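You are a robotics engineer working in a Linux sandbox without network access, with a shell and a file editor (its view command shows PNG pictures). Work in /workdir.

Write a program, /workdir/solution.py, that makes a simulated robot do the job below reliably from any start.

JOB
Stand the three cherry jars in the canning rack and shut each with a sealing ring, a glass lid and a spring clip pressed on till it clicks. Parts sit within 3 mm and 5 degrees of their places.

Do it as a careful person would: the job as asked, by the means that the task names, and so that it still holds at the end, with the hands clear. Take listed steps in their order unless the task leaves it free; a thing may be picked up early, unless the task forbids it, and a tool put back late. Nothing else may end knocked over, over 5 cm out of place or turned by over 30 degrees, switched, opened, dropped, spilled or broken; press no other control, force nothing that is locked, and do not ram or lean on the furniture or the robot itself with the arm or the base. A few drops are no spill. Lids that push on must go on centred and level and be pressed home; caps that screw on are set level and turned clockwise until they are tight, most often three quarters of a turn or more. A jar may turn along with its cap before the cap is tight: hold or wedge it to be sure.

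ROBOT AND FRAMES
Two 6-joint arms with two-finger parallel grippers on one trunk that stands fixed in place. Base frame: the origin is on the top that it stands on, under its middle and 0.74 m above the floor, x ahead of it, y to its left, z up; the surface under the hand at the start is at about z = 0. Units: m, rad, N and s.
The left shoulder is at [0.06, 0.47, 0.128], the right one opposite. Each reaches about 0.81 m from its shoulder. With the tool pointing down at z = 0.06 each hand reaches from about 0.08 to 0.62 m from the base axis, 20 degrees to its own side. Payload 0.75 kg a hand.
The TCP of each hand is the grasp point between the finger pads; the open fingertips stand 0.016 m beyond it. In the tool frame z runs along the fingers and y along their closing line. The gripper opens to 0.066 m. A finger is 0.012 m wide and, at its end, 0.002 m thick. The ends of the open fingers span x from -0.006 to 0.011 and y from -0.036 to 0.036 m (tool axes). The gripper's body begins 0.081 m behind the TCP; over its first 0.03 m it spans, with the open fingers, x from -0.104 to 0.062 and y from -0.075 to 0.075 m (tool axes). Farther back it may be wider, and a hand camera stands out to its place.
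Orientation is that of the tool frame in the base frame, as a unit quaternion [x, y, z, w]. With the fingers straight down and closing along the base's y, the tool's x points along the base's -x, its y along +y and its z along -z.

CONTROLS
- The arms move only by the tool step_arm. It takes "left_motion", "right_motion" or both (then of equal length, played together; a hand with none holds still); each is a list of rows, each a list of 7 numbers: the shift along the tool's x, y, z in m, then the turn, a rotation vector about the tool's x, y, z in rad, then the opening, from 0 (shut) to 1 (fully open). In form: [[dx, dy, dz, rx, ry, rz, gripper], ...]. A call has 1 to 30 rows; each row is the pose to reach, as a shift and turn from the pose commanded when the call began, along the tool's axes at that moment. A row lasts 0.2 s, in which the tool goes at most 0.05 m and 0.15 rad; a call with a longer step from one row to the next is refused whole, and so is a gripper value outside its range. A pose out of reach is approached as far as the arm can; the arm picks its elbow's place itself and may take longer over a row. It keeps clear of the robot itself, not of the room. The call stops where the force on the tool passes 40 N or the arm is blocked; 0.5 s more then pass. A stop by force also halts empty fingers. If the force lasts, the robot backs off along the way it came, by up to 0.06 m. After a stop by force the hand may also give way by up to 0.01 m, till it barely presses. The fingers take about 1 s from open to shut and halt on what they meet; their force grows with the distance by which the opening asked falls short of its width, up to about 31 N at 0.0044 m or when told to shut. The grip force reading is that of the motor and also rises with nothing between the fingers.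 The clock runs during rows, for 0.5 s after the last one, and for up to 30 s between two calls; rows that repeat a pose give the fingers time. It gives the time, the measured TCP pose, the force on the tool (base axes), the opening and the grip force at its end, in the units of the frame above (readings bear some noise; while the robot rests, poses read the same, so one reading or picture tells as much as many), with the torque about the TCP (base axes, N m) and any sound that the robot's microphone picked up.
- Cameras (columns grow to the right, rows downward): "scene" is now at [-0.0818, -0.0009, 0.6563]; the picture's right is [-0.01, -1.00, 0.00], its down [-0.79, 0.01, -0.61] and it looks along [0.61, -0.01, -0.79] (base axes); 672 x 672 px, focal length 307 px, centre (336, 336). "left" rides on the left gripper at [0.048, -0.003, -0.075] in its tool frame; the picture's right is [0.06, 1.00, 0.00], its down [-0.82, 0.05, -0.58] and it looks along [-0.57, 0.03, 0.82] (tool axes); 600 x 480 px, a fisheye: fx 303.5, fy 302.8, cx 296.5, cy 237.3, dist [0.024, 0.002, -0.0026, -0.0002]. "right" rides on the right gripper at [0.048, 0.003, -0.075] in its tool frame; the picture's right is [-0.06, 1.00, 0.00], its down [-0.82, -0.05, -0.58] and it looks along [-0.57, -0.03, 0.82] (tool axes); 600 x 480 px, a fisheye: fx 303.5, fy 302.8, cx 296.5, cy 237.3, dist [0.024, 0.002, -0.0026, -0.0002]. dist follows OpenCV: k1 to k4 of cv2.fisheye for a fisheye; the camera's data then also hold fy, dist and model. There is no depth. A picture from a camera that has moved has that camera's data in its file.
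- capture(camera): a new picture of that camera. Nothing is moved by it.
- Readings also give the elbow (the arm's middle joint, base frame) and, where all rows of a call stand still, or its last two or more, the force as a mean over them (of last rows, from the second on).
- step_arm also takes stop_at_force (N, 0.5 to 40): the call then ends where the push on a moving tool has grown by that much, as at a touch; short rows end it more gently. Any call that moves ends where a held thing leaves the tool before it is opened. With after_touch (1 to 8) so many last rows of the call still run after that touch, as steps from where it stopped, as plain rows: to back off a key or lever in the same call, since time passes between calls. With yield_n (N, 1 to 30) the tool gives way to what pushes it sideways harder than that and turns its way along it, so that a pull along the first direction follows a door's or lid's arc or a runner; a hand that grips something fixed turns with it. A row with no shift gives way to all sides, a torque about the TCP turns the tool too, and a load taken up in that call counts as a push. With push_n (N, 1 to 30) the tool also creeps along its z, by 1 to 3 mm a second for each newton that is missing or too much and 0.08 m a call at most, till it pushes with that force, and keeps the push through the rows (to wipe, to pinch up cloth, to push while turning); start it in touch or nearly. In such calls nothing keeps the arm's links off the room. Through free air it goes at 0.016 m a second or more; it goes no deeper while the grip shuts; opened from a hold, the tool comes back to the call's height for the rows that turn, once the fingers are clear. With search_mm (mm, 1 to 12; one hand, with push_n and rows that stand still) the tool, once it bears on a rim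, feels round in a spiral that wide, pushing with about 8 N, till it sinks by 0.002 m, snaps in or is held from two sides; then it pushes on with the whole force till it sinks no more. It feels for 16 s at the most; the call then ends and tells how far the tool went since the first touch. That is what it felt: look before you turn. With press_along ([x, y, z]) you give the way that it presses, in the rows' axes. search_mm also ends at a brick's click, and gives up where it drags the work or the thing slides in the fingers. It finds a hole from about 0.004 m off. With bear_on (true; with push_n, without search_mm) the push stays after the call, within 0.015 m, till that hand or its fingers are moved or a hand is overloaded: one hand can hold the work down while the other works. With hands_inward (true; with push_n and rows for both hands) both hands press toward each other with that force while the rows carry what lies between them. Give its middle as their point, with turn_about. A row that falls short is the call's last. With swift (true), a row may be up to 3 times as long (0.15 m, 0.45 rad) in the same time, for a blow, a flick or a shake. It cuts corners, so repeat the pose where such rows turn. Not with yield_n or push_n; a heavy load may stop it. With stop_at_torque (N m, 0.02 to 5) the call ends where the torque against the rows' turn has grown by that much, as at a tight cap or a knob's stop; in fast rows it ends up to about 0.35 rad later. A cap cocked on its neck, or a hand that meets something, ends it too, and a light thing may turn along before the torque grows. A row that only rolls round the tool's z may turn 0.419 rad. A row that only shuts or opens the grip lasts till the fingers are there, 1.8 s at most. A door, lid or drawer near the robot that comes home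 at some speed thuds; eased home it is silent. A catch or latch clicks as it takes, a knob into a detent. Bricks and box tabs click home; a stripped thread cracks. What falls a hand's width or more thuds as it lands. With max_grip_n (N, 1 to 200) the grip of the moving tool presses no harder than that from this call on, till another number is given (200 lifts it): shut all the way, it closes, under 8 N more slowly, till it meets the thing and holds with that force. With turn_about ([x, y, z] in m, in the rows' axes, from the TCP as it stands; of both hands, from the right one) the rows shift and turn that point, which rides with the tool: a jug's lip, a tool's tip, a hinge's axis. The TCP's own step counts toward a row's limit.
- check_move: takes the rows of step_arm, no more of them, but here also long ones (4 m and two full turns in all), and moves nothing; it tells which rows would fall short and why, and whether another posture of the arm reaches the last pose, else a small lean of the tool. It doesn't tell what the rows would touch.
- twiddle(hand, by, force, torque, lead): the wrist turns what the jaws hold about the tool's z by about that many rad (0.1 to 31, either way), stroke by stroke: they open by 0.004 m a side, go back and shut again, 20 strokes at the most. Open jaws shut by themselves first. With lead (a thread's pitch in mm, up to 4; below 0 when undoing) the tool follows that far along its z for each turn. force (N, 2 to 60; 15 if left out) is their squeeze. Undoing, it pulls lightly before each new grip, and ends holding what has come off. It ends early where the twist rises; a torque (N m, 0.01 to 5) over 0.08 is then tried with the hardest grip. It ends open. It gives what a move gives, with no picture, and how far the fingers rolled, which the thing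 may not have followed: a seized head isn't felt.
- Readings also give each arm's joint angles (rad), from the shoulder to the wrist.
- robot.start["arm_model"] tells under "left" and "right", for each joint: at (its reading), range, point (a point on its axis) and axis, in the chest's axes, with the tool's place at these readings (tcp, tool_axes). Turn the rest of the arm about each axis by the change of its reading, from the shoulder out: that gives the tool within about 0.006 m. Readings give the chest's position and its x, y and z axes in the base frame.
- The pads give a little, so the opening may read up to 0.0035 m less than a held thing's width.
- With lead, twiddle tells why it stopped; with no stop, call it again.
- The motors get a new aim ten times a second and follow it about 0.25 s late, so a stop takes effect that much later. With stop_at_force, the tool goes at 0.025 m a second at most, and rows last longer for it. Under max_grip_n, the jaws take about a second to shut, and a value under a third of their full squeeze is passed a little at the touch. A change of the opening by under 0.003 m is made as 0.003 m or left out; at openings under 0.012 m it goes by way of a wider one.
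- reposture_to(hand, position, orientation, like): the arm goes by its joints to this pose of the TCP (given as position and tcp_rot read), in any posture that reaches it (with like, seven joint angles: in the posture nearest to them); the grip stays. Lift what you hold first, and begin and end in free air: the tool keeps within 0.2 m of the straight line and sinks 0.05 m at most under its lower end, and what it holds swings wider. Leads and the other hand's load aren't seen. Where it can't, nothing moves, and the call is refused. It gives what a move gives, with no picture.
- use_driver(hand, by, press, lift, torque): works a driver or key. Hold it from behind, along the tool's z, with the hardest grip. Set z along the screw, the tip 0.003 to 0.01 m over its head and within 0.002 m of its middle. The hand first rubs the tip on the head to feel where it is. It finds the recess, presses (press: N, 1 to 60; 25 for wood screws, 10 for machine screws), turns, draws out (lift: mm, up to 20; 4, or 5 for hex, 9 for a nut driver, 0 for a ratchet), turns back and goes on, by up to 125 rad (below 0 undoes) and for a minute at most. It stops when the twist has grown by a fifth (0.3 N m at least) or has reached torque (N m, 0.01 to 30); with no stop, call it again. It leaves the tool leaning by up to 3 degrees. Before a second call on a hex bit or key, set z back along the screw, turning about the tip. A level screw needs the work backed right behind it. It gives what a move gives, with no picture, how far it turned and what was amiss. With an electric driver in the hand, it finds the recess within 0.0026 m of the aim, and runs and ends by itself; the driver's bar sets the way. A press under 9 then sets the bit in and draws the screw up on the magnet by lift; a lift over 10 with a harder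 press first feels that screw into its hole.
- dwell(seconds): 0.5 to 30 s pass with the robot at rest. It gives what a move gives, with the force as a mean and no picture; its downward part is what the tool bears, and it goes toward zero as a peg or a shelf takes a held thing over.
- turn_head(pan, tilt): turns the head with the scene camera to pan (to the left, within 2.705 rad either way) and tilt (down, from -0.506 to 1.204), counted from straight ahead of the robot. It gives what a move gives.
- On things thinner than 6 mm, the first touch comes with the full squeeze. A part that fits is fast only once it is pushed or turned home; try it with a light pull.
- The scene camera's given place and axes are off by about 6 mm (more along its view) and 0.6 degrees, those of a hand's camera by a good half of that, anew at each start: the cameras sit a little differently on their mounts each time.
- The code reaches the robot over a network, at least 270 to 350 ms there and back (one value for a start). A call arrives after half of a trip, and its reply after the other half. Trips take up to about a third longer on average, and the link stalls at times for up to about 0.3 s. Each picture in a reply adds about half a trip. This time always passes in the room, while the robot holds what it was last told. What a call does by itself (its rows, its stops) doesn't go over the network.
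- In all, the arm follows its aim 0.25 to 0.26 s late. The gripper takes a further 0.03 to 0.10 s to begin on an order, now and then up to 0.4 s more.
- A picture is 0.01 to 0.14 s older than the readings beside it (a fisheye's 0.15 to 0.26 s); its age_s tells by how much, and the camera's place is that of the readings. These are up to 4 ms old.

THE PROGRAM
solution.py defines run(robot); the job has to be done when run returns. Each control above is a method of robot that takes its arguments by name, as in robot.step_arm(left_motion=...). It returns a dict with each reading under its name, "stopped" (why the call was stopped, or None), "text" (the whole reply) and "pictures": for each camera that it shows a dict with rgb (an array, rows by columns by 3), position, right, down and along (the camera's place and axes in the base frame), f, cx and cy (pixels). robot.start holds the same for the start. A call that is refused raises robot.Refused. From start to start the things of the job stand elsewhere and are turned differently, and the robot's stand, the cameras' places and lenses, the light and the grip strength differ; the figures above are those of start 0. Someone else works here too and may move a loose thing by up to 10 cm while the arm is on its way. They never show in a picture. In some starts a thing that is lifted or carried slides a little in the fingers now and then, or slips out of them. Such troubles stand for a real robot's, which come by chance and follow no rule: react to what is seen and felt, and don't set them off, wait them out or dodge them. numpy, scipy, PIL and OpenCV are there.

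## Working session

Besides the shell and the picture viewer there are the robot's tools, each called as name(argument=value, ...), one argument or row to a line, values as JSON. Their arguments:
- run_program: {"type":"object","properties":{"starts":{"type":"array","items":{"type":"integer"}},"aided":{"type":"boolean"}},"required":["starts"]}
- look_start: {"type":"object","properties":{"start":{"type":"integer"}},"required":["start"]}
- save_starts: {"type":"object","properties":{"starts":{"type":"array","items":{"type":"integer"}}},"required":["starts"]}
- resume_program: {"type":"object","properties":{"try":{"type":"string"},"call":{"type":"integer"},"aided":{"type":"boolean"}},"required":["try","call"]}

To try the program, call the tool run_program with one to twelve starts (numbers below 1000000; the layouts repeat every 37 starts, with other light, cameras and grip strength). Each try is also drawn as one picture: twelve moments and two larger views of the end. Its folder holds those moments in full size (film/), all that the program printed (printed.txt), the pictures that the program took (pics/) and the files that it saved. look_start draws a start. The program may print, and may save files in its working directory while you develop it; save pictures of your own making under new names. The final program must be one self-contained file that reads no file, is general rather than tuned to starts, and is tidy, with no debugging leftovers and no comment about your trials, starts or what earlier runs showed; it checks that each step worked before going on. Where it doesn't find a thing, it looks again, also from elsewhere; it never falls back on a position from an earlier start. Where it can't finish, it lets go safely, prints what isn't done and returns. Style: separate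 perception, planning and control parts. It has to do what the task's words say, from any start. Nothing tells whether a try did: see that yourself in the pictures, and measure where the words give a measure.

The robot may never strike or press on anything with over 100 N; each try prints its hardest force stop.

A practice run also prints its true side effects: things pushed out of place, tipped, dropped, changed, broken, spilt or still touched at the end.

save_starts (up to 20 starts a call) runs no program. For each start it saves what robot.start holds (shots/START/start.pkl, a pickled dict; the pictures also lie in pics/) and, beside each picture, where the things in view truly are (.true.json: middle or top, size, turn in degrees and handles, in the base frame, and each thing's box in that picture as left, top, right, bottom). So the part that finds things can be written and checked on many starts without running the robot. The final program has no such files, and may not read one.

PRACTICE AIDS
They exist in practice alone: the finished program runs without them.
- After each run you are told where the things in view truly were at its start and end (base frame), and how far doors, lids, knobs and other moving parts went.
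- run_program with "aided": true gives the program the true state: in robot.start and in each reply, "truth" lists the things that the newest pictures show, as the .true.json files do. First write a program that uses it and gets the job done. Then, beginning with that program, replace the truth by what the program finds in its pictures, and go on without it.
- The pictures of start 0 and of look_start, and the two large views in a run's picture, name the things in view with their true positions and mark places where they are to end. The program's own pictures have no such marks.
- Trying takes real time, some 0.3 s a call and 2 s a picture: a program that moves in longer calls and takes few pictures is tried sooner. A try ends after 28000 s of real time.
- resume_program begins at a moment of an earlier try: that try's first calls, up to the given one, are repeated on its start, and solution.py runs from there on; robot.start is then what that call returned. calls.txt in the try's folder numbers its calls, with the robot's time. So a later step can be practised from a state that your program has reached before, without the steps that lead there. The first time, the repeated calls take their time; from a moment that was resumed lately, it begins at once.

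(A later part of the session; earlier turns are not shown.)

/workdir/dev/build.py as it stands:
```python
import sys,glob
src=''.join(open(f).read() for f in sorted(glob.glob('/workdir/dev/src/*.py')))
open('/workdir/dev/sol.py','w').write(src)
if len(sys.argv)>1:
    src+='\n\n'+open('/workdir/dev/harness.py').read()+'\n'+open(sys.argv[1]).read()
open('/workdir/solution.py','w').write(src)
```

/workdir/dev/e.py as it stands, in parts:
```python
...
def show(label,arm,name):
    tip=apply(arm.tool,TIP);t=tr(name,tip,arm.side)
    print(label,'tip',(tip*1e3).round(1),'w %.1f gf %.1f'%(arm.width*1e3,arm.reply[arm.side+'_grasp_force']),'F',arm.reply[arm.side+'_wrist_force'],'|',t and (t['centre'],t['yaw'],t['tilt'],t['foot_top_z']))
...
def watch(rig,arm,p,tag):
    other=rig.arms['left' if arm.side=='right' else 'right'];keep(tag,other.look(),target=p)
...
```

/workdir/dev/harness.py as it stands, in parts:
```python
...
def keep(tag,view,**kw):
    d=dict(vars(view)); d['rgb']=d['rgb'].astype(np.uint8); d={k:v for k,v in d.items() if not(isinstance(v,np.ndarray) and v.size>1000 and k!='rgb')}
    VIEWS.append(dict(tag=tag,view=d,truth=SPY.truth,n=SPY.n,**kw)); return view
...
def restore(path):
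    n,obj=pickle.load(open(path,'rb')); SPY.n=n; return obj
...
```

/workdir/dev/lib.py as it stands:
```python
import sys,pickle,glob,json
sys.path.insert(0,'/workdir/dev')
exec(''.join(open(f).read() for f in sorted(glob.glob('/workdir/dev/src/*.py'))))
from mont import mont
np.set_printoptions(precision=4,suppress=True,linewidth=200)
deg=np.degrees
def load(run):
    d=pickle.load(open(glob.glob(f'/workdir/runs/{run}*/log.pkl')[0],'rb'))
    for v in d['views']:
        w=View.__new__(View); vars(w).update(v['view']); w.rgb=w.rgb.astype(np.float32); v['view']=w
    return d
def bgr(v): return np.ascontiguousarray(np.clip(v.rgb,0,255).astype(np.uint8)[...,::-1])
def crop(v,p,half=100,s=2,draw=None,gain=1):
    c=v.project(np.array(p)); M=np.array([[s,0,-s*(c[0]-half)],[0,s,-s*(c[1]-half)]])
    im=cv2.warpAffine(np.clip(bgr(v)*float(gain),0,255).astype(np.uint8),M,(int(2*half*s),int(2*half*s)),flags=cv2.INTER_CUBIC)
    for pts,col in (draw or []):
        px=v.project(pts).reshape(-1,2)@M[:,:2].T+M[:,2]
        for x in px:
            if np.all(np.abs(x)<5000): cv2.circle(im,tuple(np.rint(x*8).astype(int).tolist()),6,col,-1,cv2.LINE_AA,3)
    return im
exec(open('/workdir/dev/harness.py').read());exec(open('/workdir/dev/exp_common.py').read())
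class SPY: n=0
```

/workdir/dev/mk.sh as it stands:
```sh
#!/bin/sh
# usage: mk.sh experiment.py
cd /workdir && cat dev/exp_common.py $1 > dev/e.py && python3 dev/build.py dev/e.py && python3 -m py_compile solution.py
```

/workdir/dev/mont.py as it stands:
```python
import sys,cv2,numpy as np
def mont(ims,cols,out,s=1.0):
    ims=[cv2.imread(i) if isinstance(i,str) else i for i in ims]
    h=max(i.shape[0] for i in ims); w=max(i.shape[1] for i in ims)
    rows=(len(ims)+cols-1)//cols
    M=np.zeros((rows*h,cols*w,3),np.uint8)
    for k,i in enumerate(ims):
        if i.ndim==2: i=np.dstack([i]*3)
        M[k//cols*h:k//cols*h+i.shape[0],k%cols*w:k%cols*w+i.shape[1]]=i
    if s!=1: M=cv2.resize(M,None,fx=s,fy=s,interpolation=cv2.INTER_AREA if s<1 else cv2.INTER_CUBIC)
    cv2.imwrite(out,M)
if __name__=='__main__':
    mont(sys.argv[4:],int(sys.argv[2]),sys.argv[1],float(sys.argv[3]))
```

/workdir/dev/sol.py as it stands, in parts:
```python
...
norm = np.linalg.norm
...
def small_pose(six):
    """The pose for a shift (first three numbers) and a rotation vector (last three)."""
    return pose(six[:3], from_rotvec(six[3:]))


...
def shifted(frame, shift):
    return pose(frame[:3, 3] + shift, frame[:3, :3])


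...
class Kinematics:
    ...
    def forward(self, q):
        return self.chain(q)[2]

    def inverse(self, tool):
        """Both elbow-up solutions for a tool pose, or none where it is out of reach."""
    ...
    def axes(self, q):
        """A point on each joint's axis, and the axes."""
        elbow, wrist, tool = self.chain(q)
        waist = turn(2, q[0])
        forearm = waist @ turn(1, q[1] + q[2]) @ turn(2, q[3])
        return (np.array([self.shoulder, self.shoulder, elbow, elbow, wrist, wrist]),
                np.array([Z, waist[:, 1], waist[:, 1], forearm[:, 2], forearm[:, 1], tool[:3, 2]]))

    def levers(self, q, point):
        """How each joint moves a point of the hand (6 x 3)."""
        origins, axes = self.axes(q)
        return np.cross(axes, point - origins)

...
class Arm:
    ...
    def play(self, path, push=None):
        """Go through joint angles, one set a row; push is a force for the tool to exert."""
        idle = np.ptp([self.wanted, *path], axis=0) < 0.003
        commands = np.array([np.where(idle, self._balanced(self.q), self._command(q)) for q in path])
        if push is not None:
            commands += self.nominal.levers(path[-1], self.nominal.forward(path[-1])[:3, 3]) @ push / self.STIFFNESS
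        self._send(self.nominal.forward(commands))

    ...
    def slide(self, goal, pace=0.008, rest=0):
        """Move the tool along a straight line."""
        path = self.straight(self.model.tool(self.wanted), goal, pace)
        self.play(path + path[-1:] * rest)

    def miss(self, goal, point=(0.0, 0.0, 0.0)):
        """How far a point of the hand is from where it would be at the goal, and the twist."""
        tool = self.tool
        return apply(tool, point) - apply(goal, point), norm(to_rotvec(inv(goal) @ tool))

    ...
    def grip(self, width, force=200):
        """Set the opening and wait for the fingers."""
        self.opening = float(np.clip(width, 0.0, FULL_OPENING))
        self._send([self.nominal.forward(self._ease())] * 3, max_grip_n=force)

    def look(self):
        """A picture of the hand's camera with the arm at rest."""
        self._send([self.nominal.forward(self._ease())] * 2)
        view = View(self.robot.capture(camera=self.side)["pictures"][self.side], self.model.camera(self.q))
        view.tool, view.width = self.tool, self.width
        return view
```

View /workdir/dev/v/a.png

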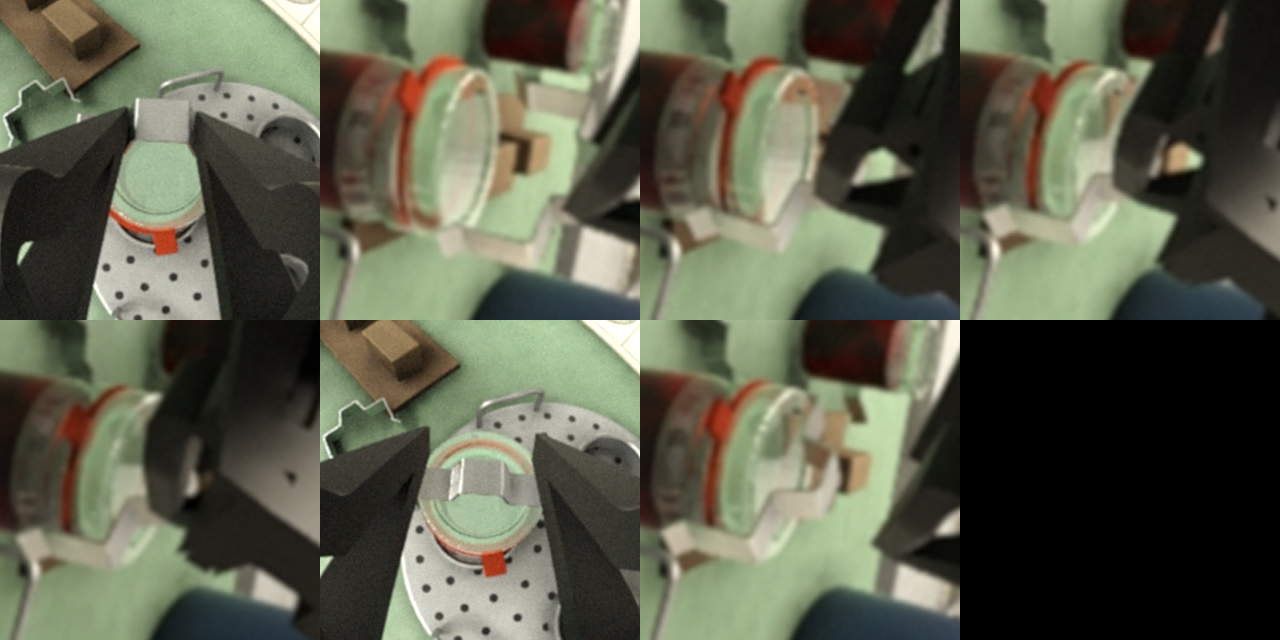

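```bash
cd /workdir
cat > dev/x7.py <<'E'
@dev_run
def run(robot):
    rig,P,H=restore('/workdir/runs/020_start0/ck_over.pkl');rig.robot=robot
    for a in rig.arms.values(): a.robot=robot
    L,R=rig.arms['left'],rig.arms['right'];name='spring clip';cup=np.array([.3425,.0925,0.01])
    known=set(L.reply)
    L.slide(shifted(P,.002*Z),.004,2);show('  ',L,name)
    for f in (8,14,20,24,28,32,36):
        try: L.play([L.wanted]*3,push=-f*Z)
        except Trouble as e: print(e);break
        print(f,(L.miss(P,H[:3,3])[0]*1e3).round(1),round(L.miss(P)[1],3),[l for l in L.reply['text'].splitlines() if l.split(':')[0] not in known and 'allow' not in l and 'mean' not in l]);show('  ',L,name)
    L.play([L.wanted]*2);L.grip(.034);L.slide(shifted(P,.03*Z),.006,2);show('released',L,name);keep('rel',L.look(),target=cup+.1*Z);watch(rig,L,cup+.1*Z,'w3')
    print([(t['name'],t['centre'],t['tilt'],t['foot_top_z']) for t in SPY.truth if norm(np.array(t['centre'][:2])-cup[:2])<.02])
E
dev/mk.sh dev/x7.py
```

```text
(no output)
```

resume_program(
  try="020_start0",
  call=208,
  aided=true,
)

```text
start 0: the program ran to its end; ended at 437 s after 16 calls; force stops 1, the hardest at 45 N; side effects: none; picture: runs/021_start0/film.png
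truly, at the start (base frame, m): canning rack middle [0.379, 0.043, 0.023], turned -82.0 degrees; open cherry jar middle [0.161, 0.165, 0.042], turned 170.0 degrees; sealing ring middle [0.348, -0.159, 0.022], turned -89.0 degrees; glass lid middle [0.198, -0.282, 0.01], turned 170.0 degrees; open cherry jar middle [0.147, 0.328, 0.042], turned 149.0 degrees; sealing ring middle [0.35, -0.249, 0.022], turned -89.0 degrees; glass lid middle [0.216, -0.439, 0.01], turned -70.0 degrees; open cherry jar middle [0.295, 0.379, 0.042], turned -119.0 degrees; sealing ring middle [0.352, -0.339, 0.022], turned -89.0 degrees; glass lid middle [0.561, -0.272, 0.01], turned -164.0 degrees; spring clip middle [0.401, 0.525, 0.007], turned 107.0 degrees; spring clip middle [0.323, 0.215, 0.012], turned 167.0 degrees; spring clip middle [0.318, 0.49, 0.011], turned -45.0 degrees; ring board middle [0.395, -0.247, 0.011], turned -89.0 degrees; clip board middle [0.388, 0.345, 0.019], turned -90.0 degrees; leaflet middle [0.652, 0.021, 0.133], turned -94.0 degrees
truly, at the end (base frame, m): canning rack middle [0.379, 0.043, 0.023], turned -82.0 degrees; open cherry jar middle [0.341, 0.092, 0.052], turned -171.0 degrees; sealing ring middle [0.348, -0.159, 0.022], turned -89.0 degrees; glass lid middle [0.34, 0.092, 0.097], turned -90.0 degrees; open cherry jar middle [0.147, 0.328, 0.042], turned 149.0 degrees; sealing ring middle [0.336, 0.088, 0.095], turned 149.0 degrees; glass lid middle [0.216, -0.439, 0.01], turned -70.0 degrees; open cherry jar middle [0.295, 0.379, 0.042], turned -119.0 degrees; sealing ring middle [0.352, -0.339, 0.022], turned -89.0 degrees; glass lid middle [0.561, -0.272, 0.01], turned -164.0 degrees; spring clip middle [0.22, 0.151, 0.007], turned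 -58.0 degrees; spring clip middle [0.323, 0.215, 0.012], turned 167.0 degrees; spring clip middle [0.318, 0.49, 0.011], turned -45.0 degrees; ring board middle [0.395, -0.247, 0.011], turned -89.0 degrees; clip board middle [0.388, 0.345, 0.019], turned -90.0 degrees; leaflet middle [0.652, 0.021, 0.133], turned -94.0 degrees
   tip [343.3  93.6 114.3] w 0.0 gf 24.0 F [1.0, -2.6, 3.6] | ([0.323, 0.215, 0.012], 167.0, 91, [-0.001, 0.024])
8 [-9.7 -1.8 -2.6] 0.067 []
   tip [334.3  92.4 109.5] w 0.0 gf 23.6 F [0.9, -1.3, 13.2] | ([0.323, 0.215, 0.012], 167.0, 91, [-0.001, 0.024])
14 [-20.3  -3.9  -2.4] 0.177 []
   tip [324.2  90.8 109.4] w 0.0 gf 24.2 F [2.7, 3.5, 29.6] | ([0.323, 0.215, 0.012], 167.0, 91, [-0.001, 0.024])
the left arm was stopped: stopped in row 4 (left hand): the force on the tool passed its limit at 45 N (the readings are from after the stop); the commanded pose is now the measured one
released tip [343.7  94.2 142.3] w 34.0 gf 0.0 F [-2.1, 8.7, -1.2] | ([0.323, 0.215, 0.012], 167.0, 91, [-0.001, 0.024])
[('open cherry jar', [0.341, 0.092, 0.052], 0, [0.01, 0.095]), ('glass lid', [0.34, 0.092, 0.097], 3, [0.086, 0.108]), ('sealing ring', [0.336, 0.088, 0.095], 3, [0.091, 0.099])]
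calls 224 real 29 cpu 1
```

```bash
cd /workdir
cd dev && cat > a.py <<'E'
from lib import *
rig,P,H=restore('/workdir/runs/020_start0/ck_over.pkl');L=rig.arms['left'];K=L.nominal
rows=[]
for run in ('020','021'):
    aim=L.aim.copy();near=L.q
    for n,k,kw,r in load(run)['log']:
        if n<=208 or k!='step_arm' or 'left_motion' not in kw: continue
        if r['stopped']: break
        aim=aim@small_pose(np.array(kw['left_motion'][-1][:6]))
        qc=min(K.inverse(aim),key=lambda q:np.abs(q-near).sum());q=np.array(r['left_joint angles'])[K.JOINTS]*K.sign
        o,a=K.axes(q);tau=K.levers(q,K.forward(q)[:3,3])@r['left_wrist_force']+a@r['left_torque']
        rows.append((q-qc,tau));print(run,n,((q-qc)*1e3).round(),tau.round(2))
e,t=np.array(rows).transpose(1,2,0)
for j in range(6): print(j,np.polyfit(e[j],t[j],1).round(2),np.corrcoef(e[j],t[j])[0,1].round(3))
E
python3 a.py
```

```text
020 209 [ 1.  8. -0.  0.  3.  5.] [-0.57 -0.75 -0.67  0.3   0.08  0.02]
020 211 [ 1.  4. -4. -5.  6. 13.] [ 0.12 -1.79 -1.4   0.81  0.04  0.06]
020 215 [-2.  8. -2. -5.  5.  7.] [ 0.39 -0.91  0.14  0.22  0.69  0.01]
020 217 [-2.  6. -7. -5.  9.  1.] [-0.24 -2.67 -1.51  0.71  0.43 -0.  ]
020 221 [ -3.   1. -11.  -0.  17.   7.] [-1.02 -4.32 -2.69  1.17  0.49  0.03]
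020 223 [-6. -5. -6. 11. 15. 13.] [-1.02 -5.65 -2.6   1.32  1.32  0.11]
020 225 [ -5. -10.  -8.  11.  25.  18.] [-1.35 -7.17 -3.01  1.59  2.14  0.16]
020 227 [ -7. -14.  -8.  16.  29.  25.] [-1.3  -8.86 -4.04  2.34  2.26  0.22]
020 231 [ 2. 22.  9. -4. -4.  7.] [-0.24  1.48  0.34 -0.32 -0.82  0.  ]
020 232 [-3. 37.  7. -2.  1.  1.] [-0.28  2.45  0.76 -0.59 -1.02 -0.07]
020 234 [ 1. 18.  6. -4. -2.  0.] [-0.33  0.24 -0.36 -0.14 -0.65  0.06]
021 209 [-1.  6. -2. -2.  3.  6.] [-0.18 -1.45 -1.16  0.65  0.03 -0.01]
021 211 [ 2. -5.  0. 29.  9.  0.] [ 0.15 -5.66 -2.92  2.    1.08 -0.04]
021 213 [ 14. -30. -16.  67.  21.   1.] [  1.85 -13.18  -6.02   4.34   2.57  -0.08]
0 [143.04  -0.2 ] 0.892
1 [252.12  -4.28] 0.96
2 [222.39  -1.14] 0.845
3 [58.45  0.59] 0.908
4 [103.8   -0.41] 0.921
5 [10.1  -0.04] 0.89
```

```bash
cd /workdir && ls -la . dev dev/src && wc -l dev/src/*
```

```text
.:
total 88
drwxr-xr-x  8 agent agent  4096 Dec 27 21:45 .
drwxr-xr-x 22 root  root   4096 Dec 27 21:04 ..
drwxr-xr-x  2 agent agent  4096 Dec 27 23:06 __pycache__
drwxr-xr-x  4 agent agent  4096 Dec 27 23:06 dev
drwxr-xr-x  2 agent agent  4096 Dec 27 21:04 pics
drwxr-xr-x 21 agent agent  4096 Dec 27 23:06 runs
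drwxr-xr-x 39 agent agent  4096 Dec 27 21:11 shots
-rw-r--r--  1 agent agent 51654 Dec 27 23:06 solution.py
drwxr-xr-x  3 agent agent  4096 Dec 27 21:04 start0

dev:
total 126632
drwxr-xr-x 4 agent agent     4096 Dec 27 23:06 .
drwxr-xr-x 8 agent agent     4096 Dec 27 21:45 ..
-rw-r--r-- 1 agent agent      802 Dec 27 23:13 a.py
-rw-r--r-- 1 agent agent      524 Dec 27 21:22 an1.py
-rw-r--r-- 1 agent agent      525 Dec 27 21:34 an10.py
-rw-r--r-- 1 agent agent     2290 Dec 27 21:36 an11.py
-rw-r--r-- 1 agent agent      802 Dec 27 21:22 an2.py
-rw-r--r-- 1 agent agent     1665 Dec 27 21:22 an3.py
-rw-r--r-- 1 agent agent     1940 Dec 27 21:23 an4.py
-rw-r--r-- 1 agent agent     2167 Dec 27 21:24 an5.py
-rw-r--r-- 1 agent agent     2579 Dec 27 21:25 an6.py
-rw-r--r-- 1 agent agent     2640 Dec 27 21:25 an7.py
-rw-r--r-- 1 agent agent     1213 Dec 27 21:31 an8.py
-rw-r--r-- 1 agent agent      767 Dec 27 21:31 an9.py
-rw-r--r-- 1 agent agent     1600 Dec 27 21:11 base0.py
-rw-r--r-- 1 agent agent      288 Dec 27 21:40 build.py
-rw-r--r-- 1 agent agent 69495987 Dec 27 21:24 cal4.pkl
-rw-r--r-- 1 agent agent 59959015 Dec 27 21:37 cal4b.pkl
-rw-r--r-- 1 agent agent     5541 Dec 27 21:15 core0.py
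-rw-r--r-- 1 agent agent      308 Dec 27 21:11 crop.py
-rw-r--r-- 1 agent agent      191 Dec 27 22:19 crops.py
-rw-r--r-- 1 agent agent     6519 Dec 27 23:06 e.py
-rw-r--r-- 1 agent agent     5578 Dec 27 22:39 exp_common.py
-rw-r--r-- 1 agent agent      469 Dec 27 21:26 fake.py
-rw-r--r-- 1 agent agent     2009 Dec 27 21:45 harness.py
-rw-r--r-- 1 agent agent     1308 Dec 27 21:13 kin0.py
-rw-r--r-- 1 agent agent     1171 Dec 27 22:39 lib.py
-rw-r--r-- 1 agent agent      591 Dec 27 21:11 list.py
-rwxr-xr-x 1 agent agent      160 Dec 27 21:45 mk.sh
-rw-r--r-- 1 agent agent      630 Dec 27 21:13 mont.py
-rw-r--r-- 1 agent agent    43123 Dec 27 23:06 sol.py
drwxr-xr-x 2 agent agent     4096 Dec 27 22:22 src
drwxr-xr-x 2 agent agent     4096 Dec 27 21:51 v
-rw-r--r-- 1 agent agent      833 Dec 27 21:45 x1.py
-rw-r--r-- 1 agent agent     4022 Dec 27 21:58 x2.py
-rw-r--r-- 1 agent agent     2145 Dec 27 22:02 x3.py
-rw-r--r-- 1 agent agent      909 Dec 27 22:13 x4.py
-rw-r--r-- 1 agent agent      998 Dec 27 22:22 x5.py
-rw-r--r-- 1 agent agent     2103 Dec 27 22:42 x6.py
-rw-r--r-- 1 agent agent      941 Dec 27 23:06 x7.py

dev/src:
total 64
drwxr-xr-x 2 agent agent  4096 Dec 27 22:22 .
drwxr-xr-x 4 agent agent  4096 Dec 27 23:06 ..
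-rw-r--r-- 1 agent agent 11949 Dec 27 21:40 10_geometry.py
-rw-r--r-- 1 agent agent  1617 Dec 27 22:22 20_parts.py
-rw-r--r-- 1 agent agent  6119 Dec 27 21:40 30_calibration.py
-rw-r--r-- 1 agent agent  9906 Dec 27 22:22 50_planning.py
-rw-r--r-- 1 agent agent  5067 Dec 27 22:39 55_handling.py
-rw-r--r-- 1 agent agent  8465 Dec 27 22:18 60_control.py
  308 dev/src/10_geometry.py
   43 dev/src/20_parts.py
  129 dev/src/30_calibration.py
  223 dev/src/50_planning.py
  116 dev/src/55_handling.py
  167 dev/src/60_control.py
  986 total
```

```bash
cd /workdir && cat dev/src/10_geometry.py dev/src/20_parts.py
```

```text
"""Stand three cherry jars in the canning rack and shut each with ring, lid and clip.

Parts of the program: geometry, perception, planning, control and the job itself.
Units are metres, radians and newtons; poses are 4 x 4 matrices in the base frame.
"""
import itertools
from dataclasses import dataclass

import cv2
import numpy as np
from scipy import ndimage
from scipy.optimize import least_squares
from scipy.spatial import cKDTree
from scipy.spatial.transform import Rotation

# =====================================================================================
# Geometry
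# =====================================================================================

X, Y, Z = np.eye(3)
SIDES = ("left", "right")
rad = np.radians
inv = np.linalg.inv
norm = np.linalg.norm


class Trouble(Exception):
    """A step that did not work out."""


def turn(axis, angle):
    """Rotation matrices about the x (0), y (1) or z (2) axis."""
    angle = np.asarray(angle, float)
    i, j = (axis + 1) % 3, (axis + 2) % 3
    matrix = np.zeros(angle.shape + (3, 3))
    matrix[..., axis, axis] = 1.0
    matrix[..., i, i] = matrix[..., j, j] = np.cos(angle)
    matrix[..., j, i] = np.sin(angle)
    matrix[..., i, j] = -matrix[..., j, i]
    return matrix


def from_rotvec(vector):
    return cv2.Rodrigues(np.array(vector, float))[0]


def to_rotvec(matrix):
    return Rotation.from_matrix(matrix[..., :3, :3]).as_rotvec()


def pose(position=(0.0, 0.0, 0.0), rotation=np.eye(3)):
    position = np.asarray(position, float)
    result = np.zeros(position.shape[:-1] + (4, 4))
    result[..., :3, :3], result[..., :3, 3], result[..., 3, 3] = rotation, position, 1.0
    return result


def small_pose(six):
    """The pose for a shift (first three numbers) and a rotation vector (last three)."""
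    return pose(six[:3], from_rotvec(six[3:]))


def flat_pose(x, y, z, yaw):
    return pose((x, y, z), turn(2, yaw))


def shifted(frame, shift):
    return pose(frame[:3, 3] + shift, frame[:3, :3])


def blend(first, second, share):
    rotation = from_rotvec(share * to_rotvec(first[:3, :3].T @ second[:3, :3]))
    return pose(first[:3, 3] + share * (second[:3, 3] - first[:3, 3]), first[:3, :3] @ rotation)


def apply(frame, points):
    return np.asarray(points, float) @ frame[:3, :3].T + frame[:3, 3]


def unit(vector):
    return vector / (norm(vector, axis=-1, keepdims=True) + 1e-12)


def wrap(angle, period=2 * np.pi):
    return (angle + period / 2) % period - period / 2


def bearing(vector):
    return np.arctan2(vector[1], vector[0])


def heading(angle):
    return np.stack([np.cos(angle), np.sin(angle), np.zeros_like(angle)], -1)


def spokes(count):
    """Level unit vectors all the way round."""
    return heading(np.arange(count) * 2 * np.pi / count)


def angle_between(first, second):
    return np.arccos(np.clip(unit(first) @ unit(second), -1.0, 1.0))


def tool_axes(azimuth, lean=0.0):
    """Fingers down with the camera looking towards azimuth, the tips then leant that way."""
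    return turn(2, azimuth) @ turn(1, np.pi - lean)


class Kinematics:
    """The nominal arm: waist, shoulder, elbow and a three-joint wrist."""

    UPPER_ARM = np.array([0.0595, 0.0, 0.3])
    FOREARM = 0.3
    HAND = 0.1997
    JOINTS = [0, 1, 3, 4, 5, 6]
    MASSES = ((1, 0.8), (2, 0.3), (3, 0.45), (5, 0.75))

    def __init__(self, start, side):
        model = start["arm_model"][side]
        self.shoulder = np.round(np.add(start["chest position"], model["point"][1]), 3)
        mirrored = np.sign(model["axis"][0][2])
        self.sign = np.array([mirrored, 1, 1, mirrored, 1, mirrored])
        self.low, self.high = np.array(model["range"])[self.JOINTS].T

    def chain(self, q):
        """Elbow, wrist centre and tool pose for one or many sets of joint angles."""
        q = np.asarray(q, float)
        waist = turn(2, q[..., 0])
        elbow = self.shoulder + waist @ turn(1, q[..., 1]) @ self.UPPER_ARM
        forearm = waist @ turn(1, q[..., 1] + q[..., 2])
        wrist = elbow + self.FOREARM * forearm[..., 2]
        hand = forearm @ turn(2, q[..., 3]) @ turn(1, q[..., 4]) @ turn(2, q[..., 5])
        return elbow, wrist, pose(wrist + self.HAND * hand[..., 2], hand)

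    def forward(self, q):
        return self.chain(q)[2]

    def inverse(self, tool):
        """Both elbow-up solutions for a tool pose, or none where it is out of reach."""
        wrist = tool[:3, 3] - self.HAND * tool[:3, 2] - self.shoulder
        reach, upper = np.hypot(*wrist[:2]), norm(self.UPPER_ARM)
        cosine = (wrist @ wrist - upper ** 2 - self.FOREARM ** 2) / (2 * upper * self.FOREARM)
        if abs(cosine) > 1:
            return []
        bend, kink = np.arccos(cosine), np.arctan2(self.UPPER_ARM[0], self.UPPER_ARM[2])
        shoulder = np.arctan2(reach, wrist[2]) - kink - np.arctan2(
            self.FOREARM * np.sin(bend), upper + self.FOREARM * cosine)
        arm = [bearing(wrist), shoulder, bend + kink]
        rest = (turn(2, arm[0]) @ turn(1, arm[1] + arm[2])).T @ tool[:3, :3]
        pitch = np.arccos(np.clip(rest[2, 2], -1, 1))
        return [np.array(arm + [np.arctan2(s * rest[1, 2], s * rest[0, 2]), s * pitch,
                                np.arctan2(s * rest[2, 1], -s * rest[2, 0])]) for s in (1, -1)]

    def axes(self, q):
        """A point on each joint's axis, and the axes."""
        elbow, wrist, tool = self.chain(q)
        waist = turn(2, q[0])
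        forearm = waist @ turn(1, q[1] + q[2]) @ turn(2, q[3])
        return (np.array([self.shoulder, self.shoulder, elbow, elbow, wrist, wrist]),
                np.array([Z, waist[:, 1], waist[:, 1], forearm[:, 2], forearm[:, 1], tool[:3, 2]]))

    def levers(self, q, point):
        """How each joint moves a point of the hand (6 x 3)."""
        origins, axes = self.axes(q)
        return np.cross(axes, point - origins)

    def gravity(self, q, payload=0.0):
        """The torque that the arm's weight and a payload put on each joint."""
        elbow, wrist, tool = self.chain(q)
        origins, axes = self.axes(q)
        centres = ((self.shoulder + elbow) / 2, elbow + 0.35 * (wrist - elbow),
                   elbow + 0.75 * (wrist - elbow), tool[:3, 3] - 0.12 * tool[:3, 2], tool[:3, 3])
        torque = np.zeros(6)
        for (last, mass), centre in zip(self.MASSES + ((5, payload),), centres):
            torque[:last + 1] -= 9.81 * mass * np.cross(axes, centre - origins)[:last + 1, 2]
        return torque


class ArmModel:
    """The true arm: the nominal one with errors in joint zeros, footing and camera mount."""

    SPREAD = np.array([0.02, 0.012, 0.012, 0.04, 0.03, 0.03]
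                      + [0.004] * 3 + [0.01] * 3 + [0.0025] * 3 + [0.005] * 3)

    def __init__(self, start, side):
        self.nominal = Kinematics(start, side)
        read = pose(start[side + "_position"],
                    Rotation.from_quat(start[side + "_tcp_rot"]).as_matrix())
        self.given_mount = inv(read) @ given_camera(start["pictures"][side])
        self.set_errors(np.zeros(len(self.SPREAD)))

    def set_errors(self, errors):
        self.errors = np.array(errors)
        foot = pose(self.nominal.shoulder)
        self.footing = foot @ small_pose(errors[6:12]) @ inv(foot)
        self.mount = self.given_mount @ small_pose(errors[12:])

    def tool(self, q):
        return self.footing @ self.nominal.forward(q + self.errors[:6])

    def camera(self, q):
        return self.tool(q) @ self.mount

    def solutions(self, tool):
        return [q - self.errors[:6] for q in self.nominal.inverse(inv(self.footing) @ tool)]

    def solve(self, tool, near):
        """The joint angles for a tool pose that continue from near."""
        options = [near + wrap(q - near) for q in self.solutions(tool)]
        if not options:
            raise Trouble("a pose is out of reach")
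        return min(options, key=lambda q: np.abs(q - near).sum())


def given_camera(picture):
    axes = np.array([picture["right"], picture["down"], picture["along"]]).T
    return pose(picture["position"], Rotation.from_matrix(axes).as_matrix())


class View:
    """A picture with its lens and the pose of its camera."""

    def __init__(self, picture, camera):
        self.rgb = np.asarray(picture["rgb"], np.float32)
        self.camera = camera
        self.centre = np.array([picture["cx"], picture["cy"]], float)
        self.focal = np.array([picture["f"], picture.get("fy", picture["f"])], float)
        self.fisheye = picture.get("dist")

    @property
    def eye(self):
        return self.camera[:3, 3]

    def _stretch(self, angle):
        k, square = self.fisheye, angle * angle
        return 1 + square * (k[0] + square * (k[1] + square * (k[2] + square * k[3])))

    def project(self, points, camera=None):
        camera = self.camera if camera is None else camera
        local = (np.asarray(points, float) - camera[:3, 3]) @ camera[:3, :3]
        if self.fisheye is None:
            scale = 1 / np.maximum(local[..., 2], 1e-6)
        else:
            off_axis = np.hypot(local[..., 0], local[..., 1]) + 1e-12
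            angle = np.arctan2(off_axis, local[..., 2])
            scale = angle * self._stretch(np.minimum(angle, 1.5)) / off_axis
        return self.centre + self.focal * local[..., :2] * scale[..., None]

    def rays(self, pixels):
        plane = (np.asarray(pixels, float) - self.centre) / self.focal
        radius = norm(plane, axis=-1, keepdims=True) + 1e-12
        if self.fisheye is None:
            angle = np.arctan(radius)
        else:
            angle = radius
            for _ in range(6):
                angle = radius / self._stretch(angle)
        local = np.concatenate([plane * np.sin(angle) / radius, np.cos(angle)], -1)
        return local @ self.camera[:3, :3].T

    def on_level(self, pixels, height):
        rays = self.rays(pixels)
        return self.eye + rays * ((height - self.eye[2]) / np.minimum(rays[..., 2:], -1e-3))


def sample(image, pixels, outside=0.0):
    """Values of an image at sub-pixel places (an array of at least 1 x 1 x 2)."""
    pixels = np.asarray(pixels, np.float32)
    flat = pixels.reshape(-1, pixels.shape[-2], 2)
    values = cv2.remap(image, flat, None, cv2.INTER_LINEAR, borderValue=(outside,) * 4)
    return values.reshape(pixels.shape[:-1] + image.shape[2:])


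class Plan:
    """A level raster over the table; columns run along x and rows along y."""

    def __init__(self, low, high, step):
        self.low, self.step = np.array(low[:2], float), step
        x, y = (np.arange(a, b, step) for a, b in zip(low[:2], high[:2]))
        self.xy = np.stack(np.meshgrid(x, y), -1)

    @classmethod
    def around(cls, centre, half, step):
        return cls(np.subtract(centre[:2], half), np.add(centre[:2], half), step)

    def points(self, height):
        return np.dstack([self.xy, np.full(self.xy.shape[:2], height)])

    def draw(self, view, image, height):
        """An image of a view as it looks from straight above on the level at this height."""
        return sample(image, view.project(self.points(height)))

    def blur(self, image, size):
        return cv2.GaussianBlur(image, (0, 0), size / self.step)

    def peaks(self, score, apart, least):
        """Places (x, y, score) of the local maxima, best first, to a fraction of a cell."""
        size = 2 * int(apart / self.step) + 1
        top = (score >= cv2.dilate(score, np.ones((size, size), np.uint8))) & (score > least)
        top[[0, -1]] = top[:, [0, -1]] = False
        row, column = np.nonzero(top)
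        here, shifts = score[row, column], []
        for down, across in ((0, 1), (1, 0)):
            before, after = score[row - down, column - across], score[row + down, column + across]
            shifts.append(0.5 * (before - after) / np.minimum(before - 2 * here + after, -1e-9))
        found = np.c_[self.xy[row, column] + self.step * np.transpose(shifts), here]
        return found[np.argsort(-here)]


# Sizes of the things.  Jar, ring and lid have their origin in the middle of the underside,
# the ring with its tab along x.  The clip spans x, with its origin under its shoulders.

RACK_RADIUS = 0.115
PLATE_TOP = 0.01
CUP_TOP, CUP_RADIUS = 0.03, 0.032
CUPS = 0.062 * heading(rad([90, 210, 330])) + PLATE_TOP * Z
HANDLES = rad([30, 150, 270])
HANDLE_OUT, HANDLE_HALF, HANDLE_TOP = 0.105, 0.028, 0.045
HOLES = np.concatenate([0.113 * share * spokes(6 * (k + 1)) + PLATE_TOP * Z
                        for k, share in enumerate((0.16, 0.36, 0.56, 0.74, 0.9))])
BOARD_TOP, PEG_SEAT = 0.008, 0.02

JAR_RADIUS, JAR_SHOULDER, JAR_FLANGE, JAR_HEIGHT = 0.028, 0.0634, 0.082, 0.085
RING_INNER, RING_OUTER, RING_HEIGHT = 0.0232, 0.0285, 0.003
TAB_END, TAB_HALF = 0.0375, 0.005
LID_RADIUS, LID_PLUG, LID_HEIGHT = 0.028, 0.009, 0.019
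CLIP_HALF = 0.007
CLIP_SIDE = np.array([[0.008, 0.0134], [0.012, 0.0006], [0.0294, 0.0006], [0.0294, -0.0196],
                      [0.0286, -0.0211], [0.0333, -0.0264]])
CLIP_LINE = np.insert(np.r_[CLIP_SIDE[::-1] * (-1, 1), CLIP_SIDE], 1, 0.0, axis=1)

# How high above the jar's foot each part sits in the end.
SEATS = {"jar": 0.0, "ring": JAR_FLANGE, "lid": JAR_HEIGHT - LID_PLUG,
         "clip": JAR_HEIGHT - LID_PLUG + LID_HEIGHT}


@dataclass(eq=False)
class Thing:
    kind: str
    frame: np.ndarray

    @property
    def position(self):
        return self.frame[:3, 3]

    @property
    def up(self):
        """That axis of the thing which points most nearly upwards."""
        axis = self.frame[:3, np.abs(self.frame[2, :3]).argmax()]
        return axis * np.sign(axis[2])
```

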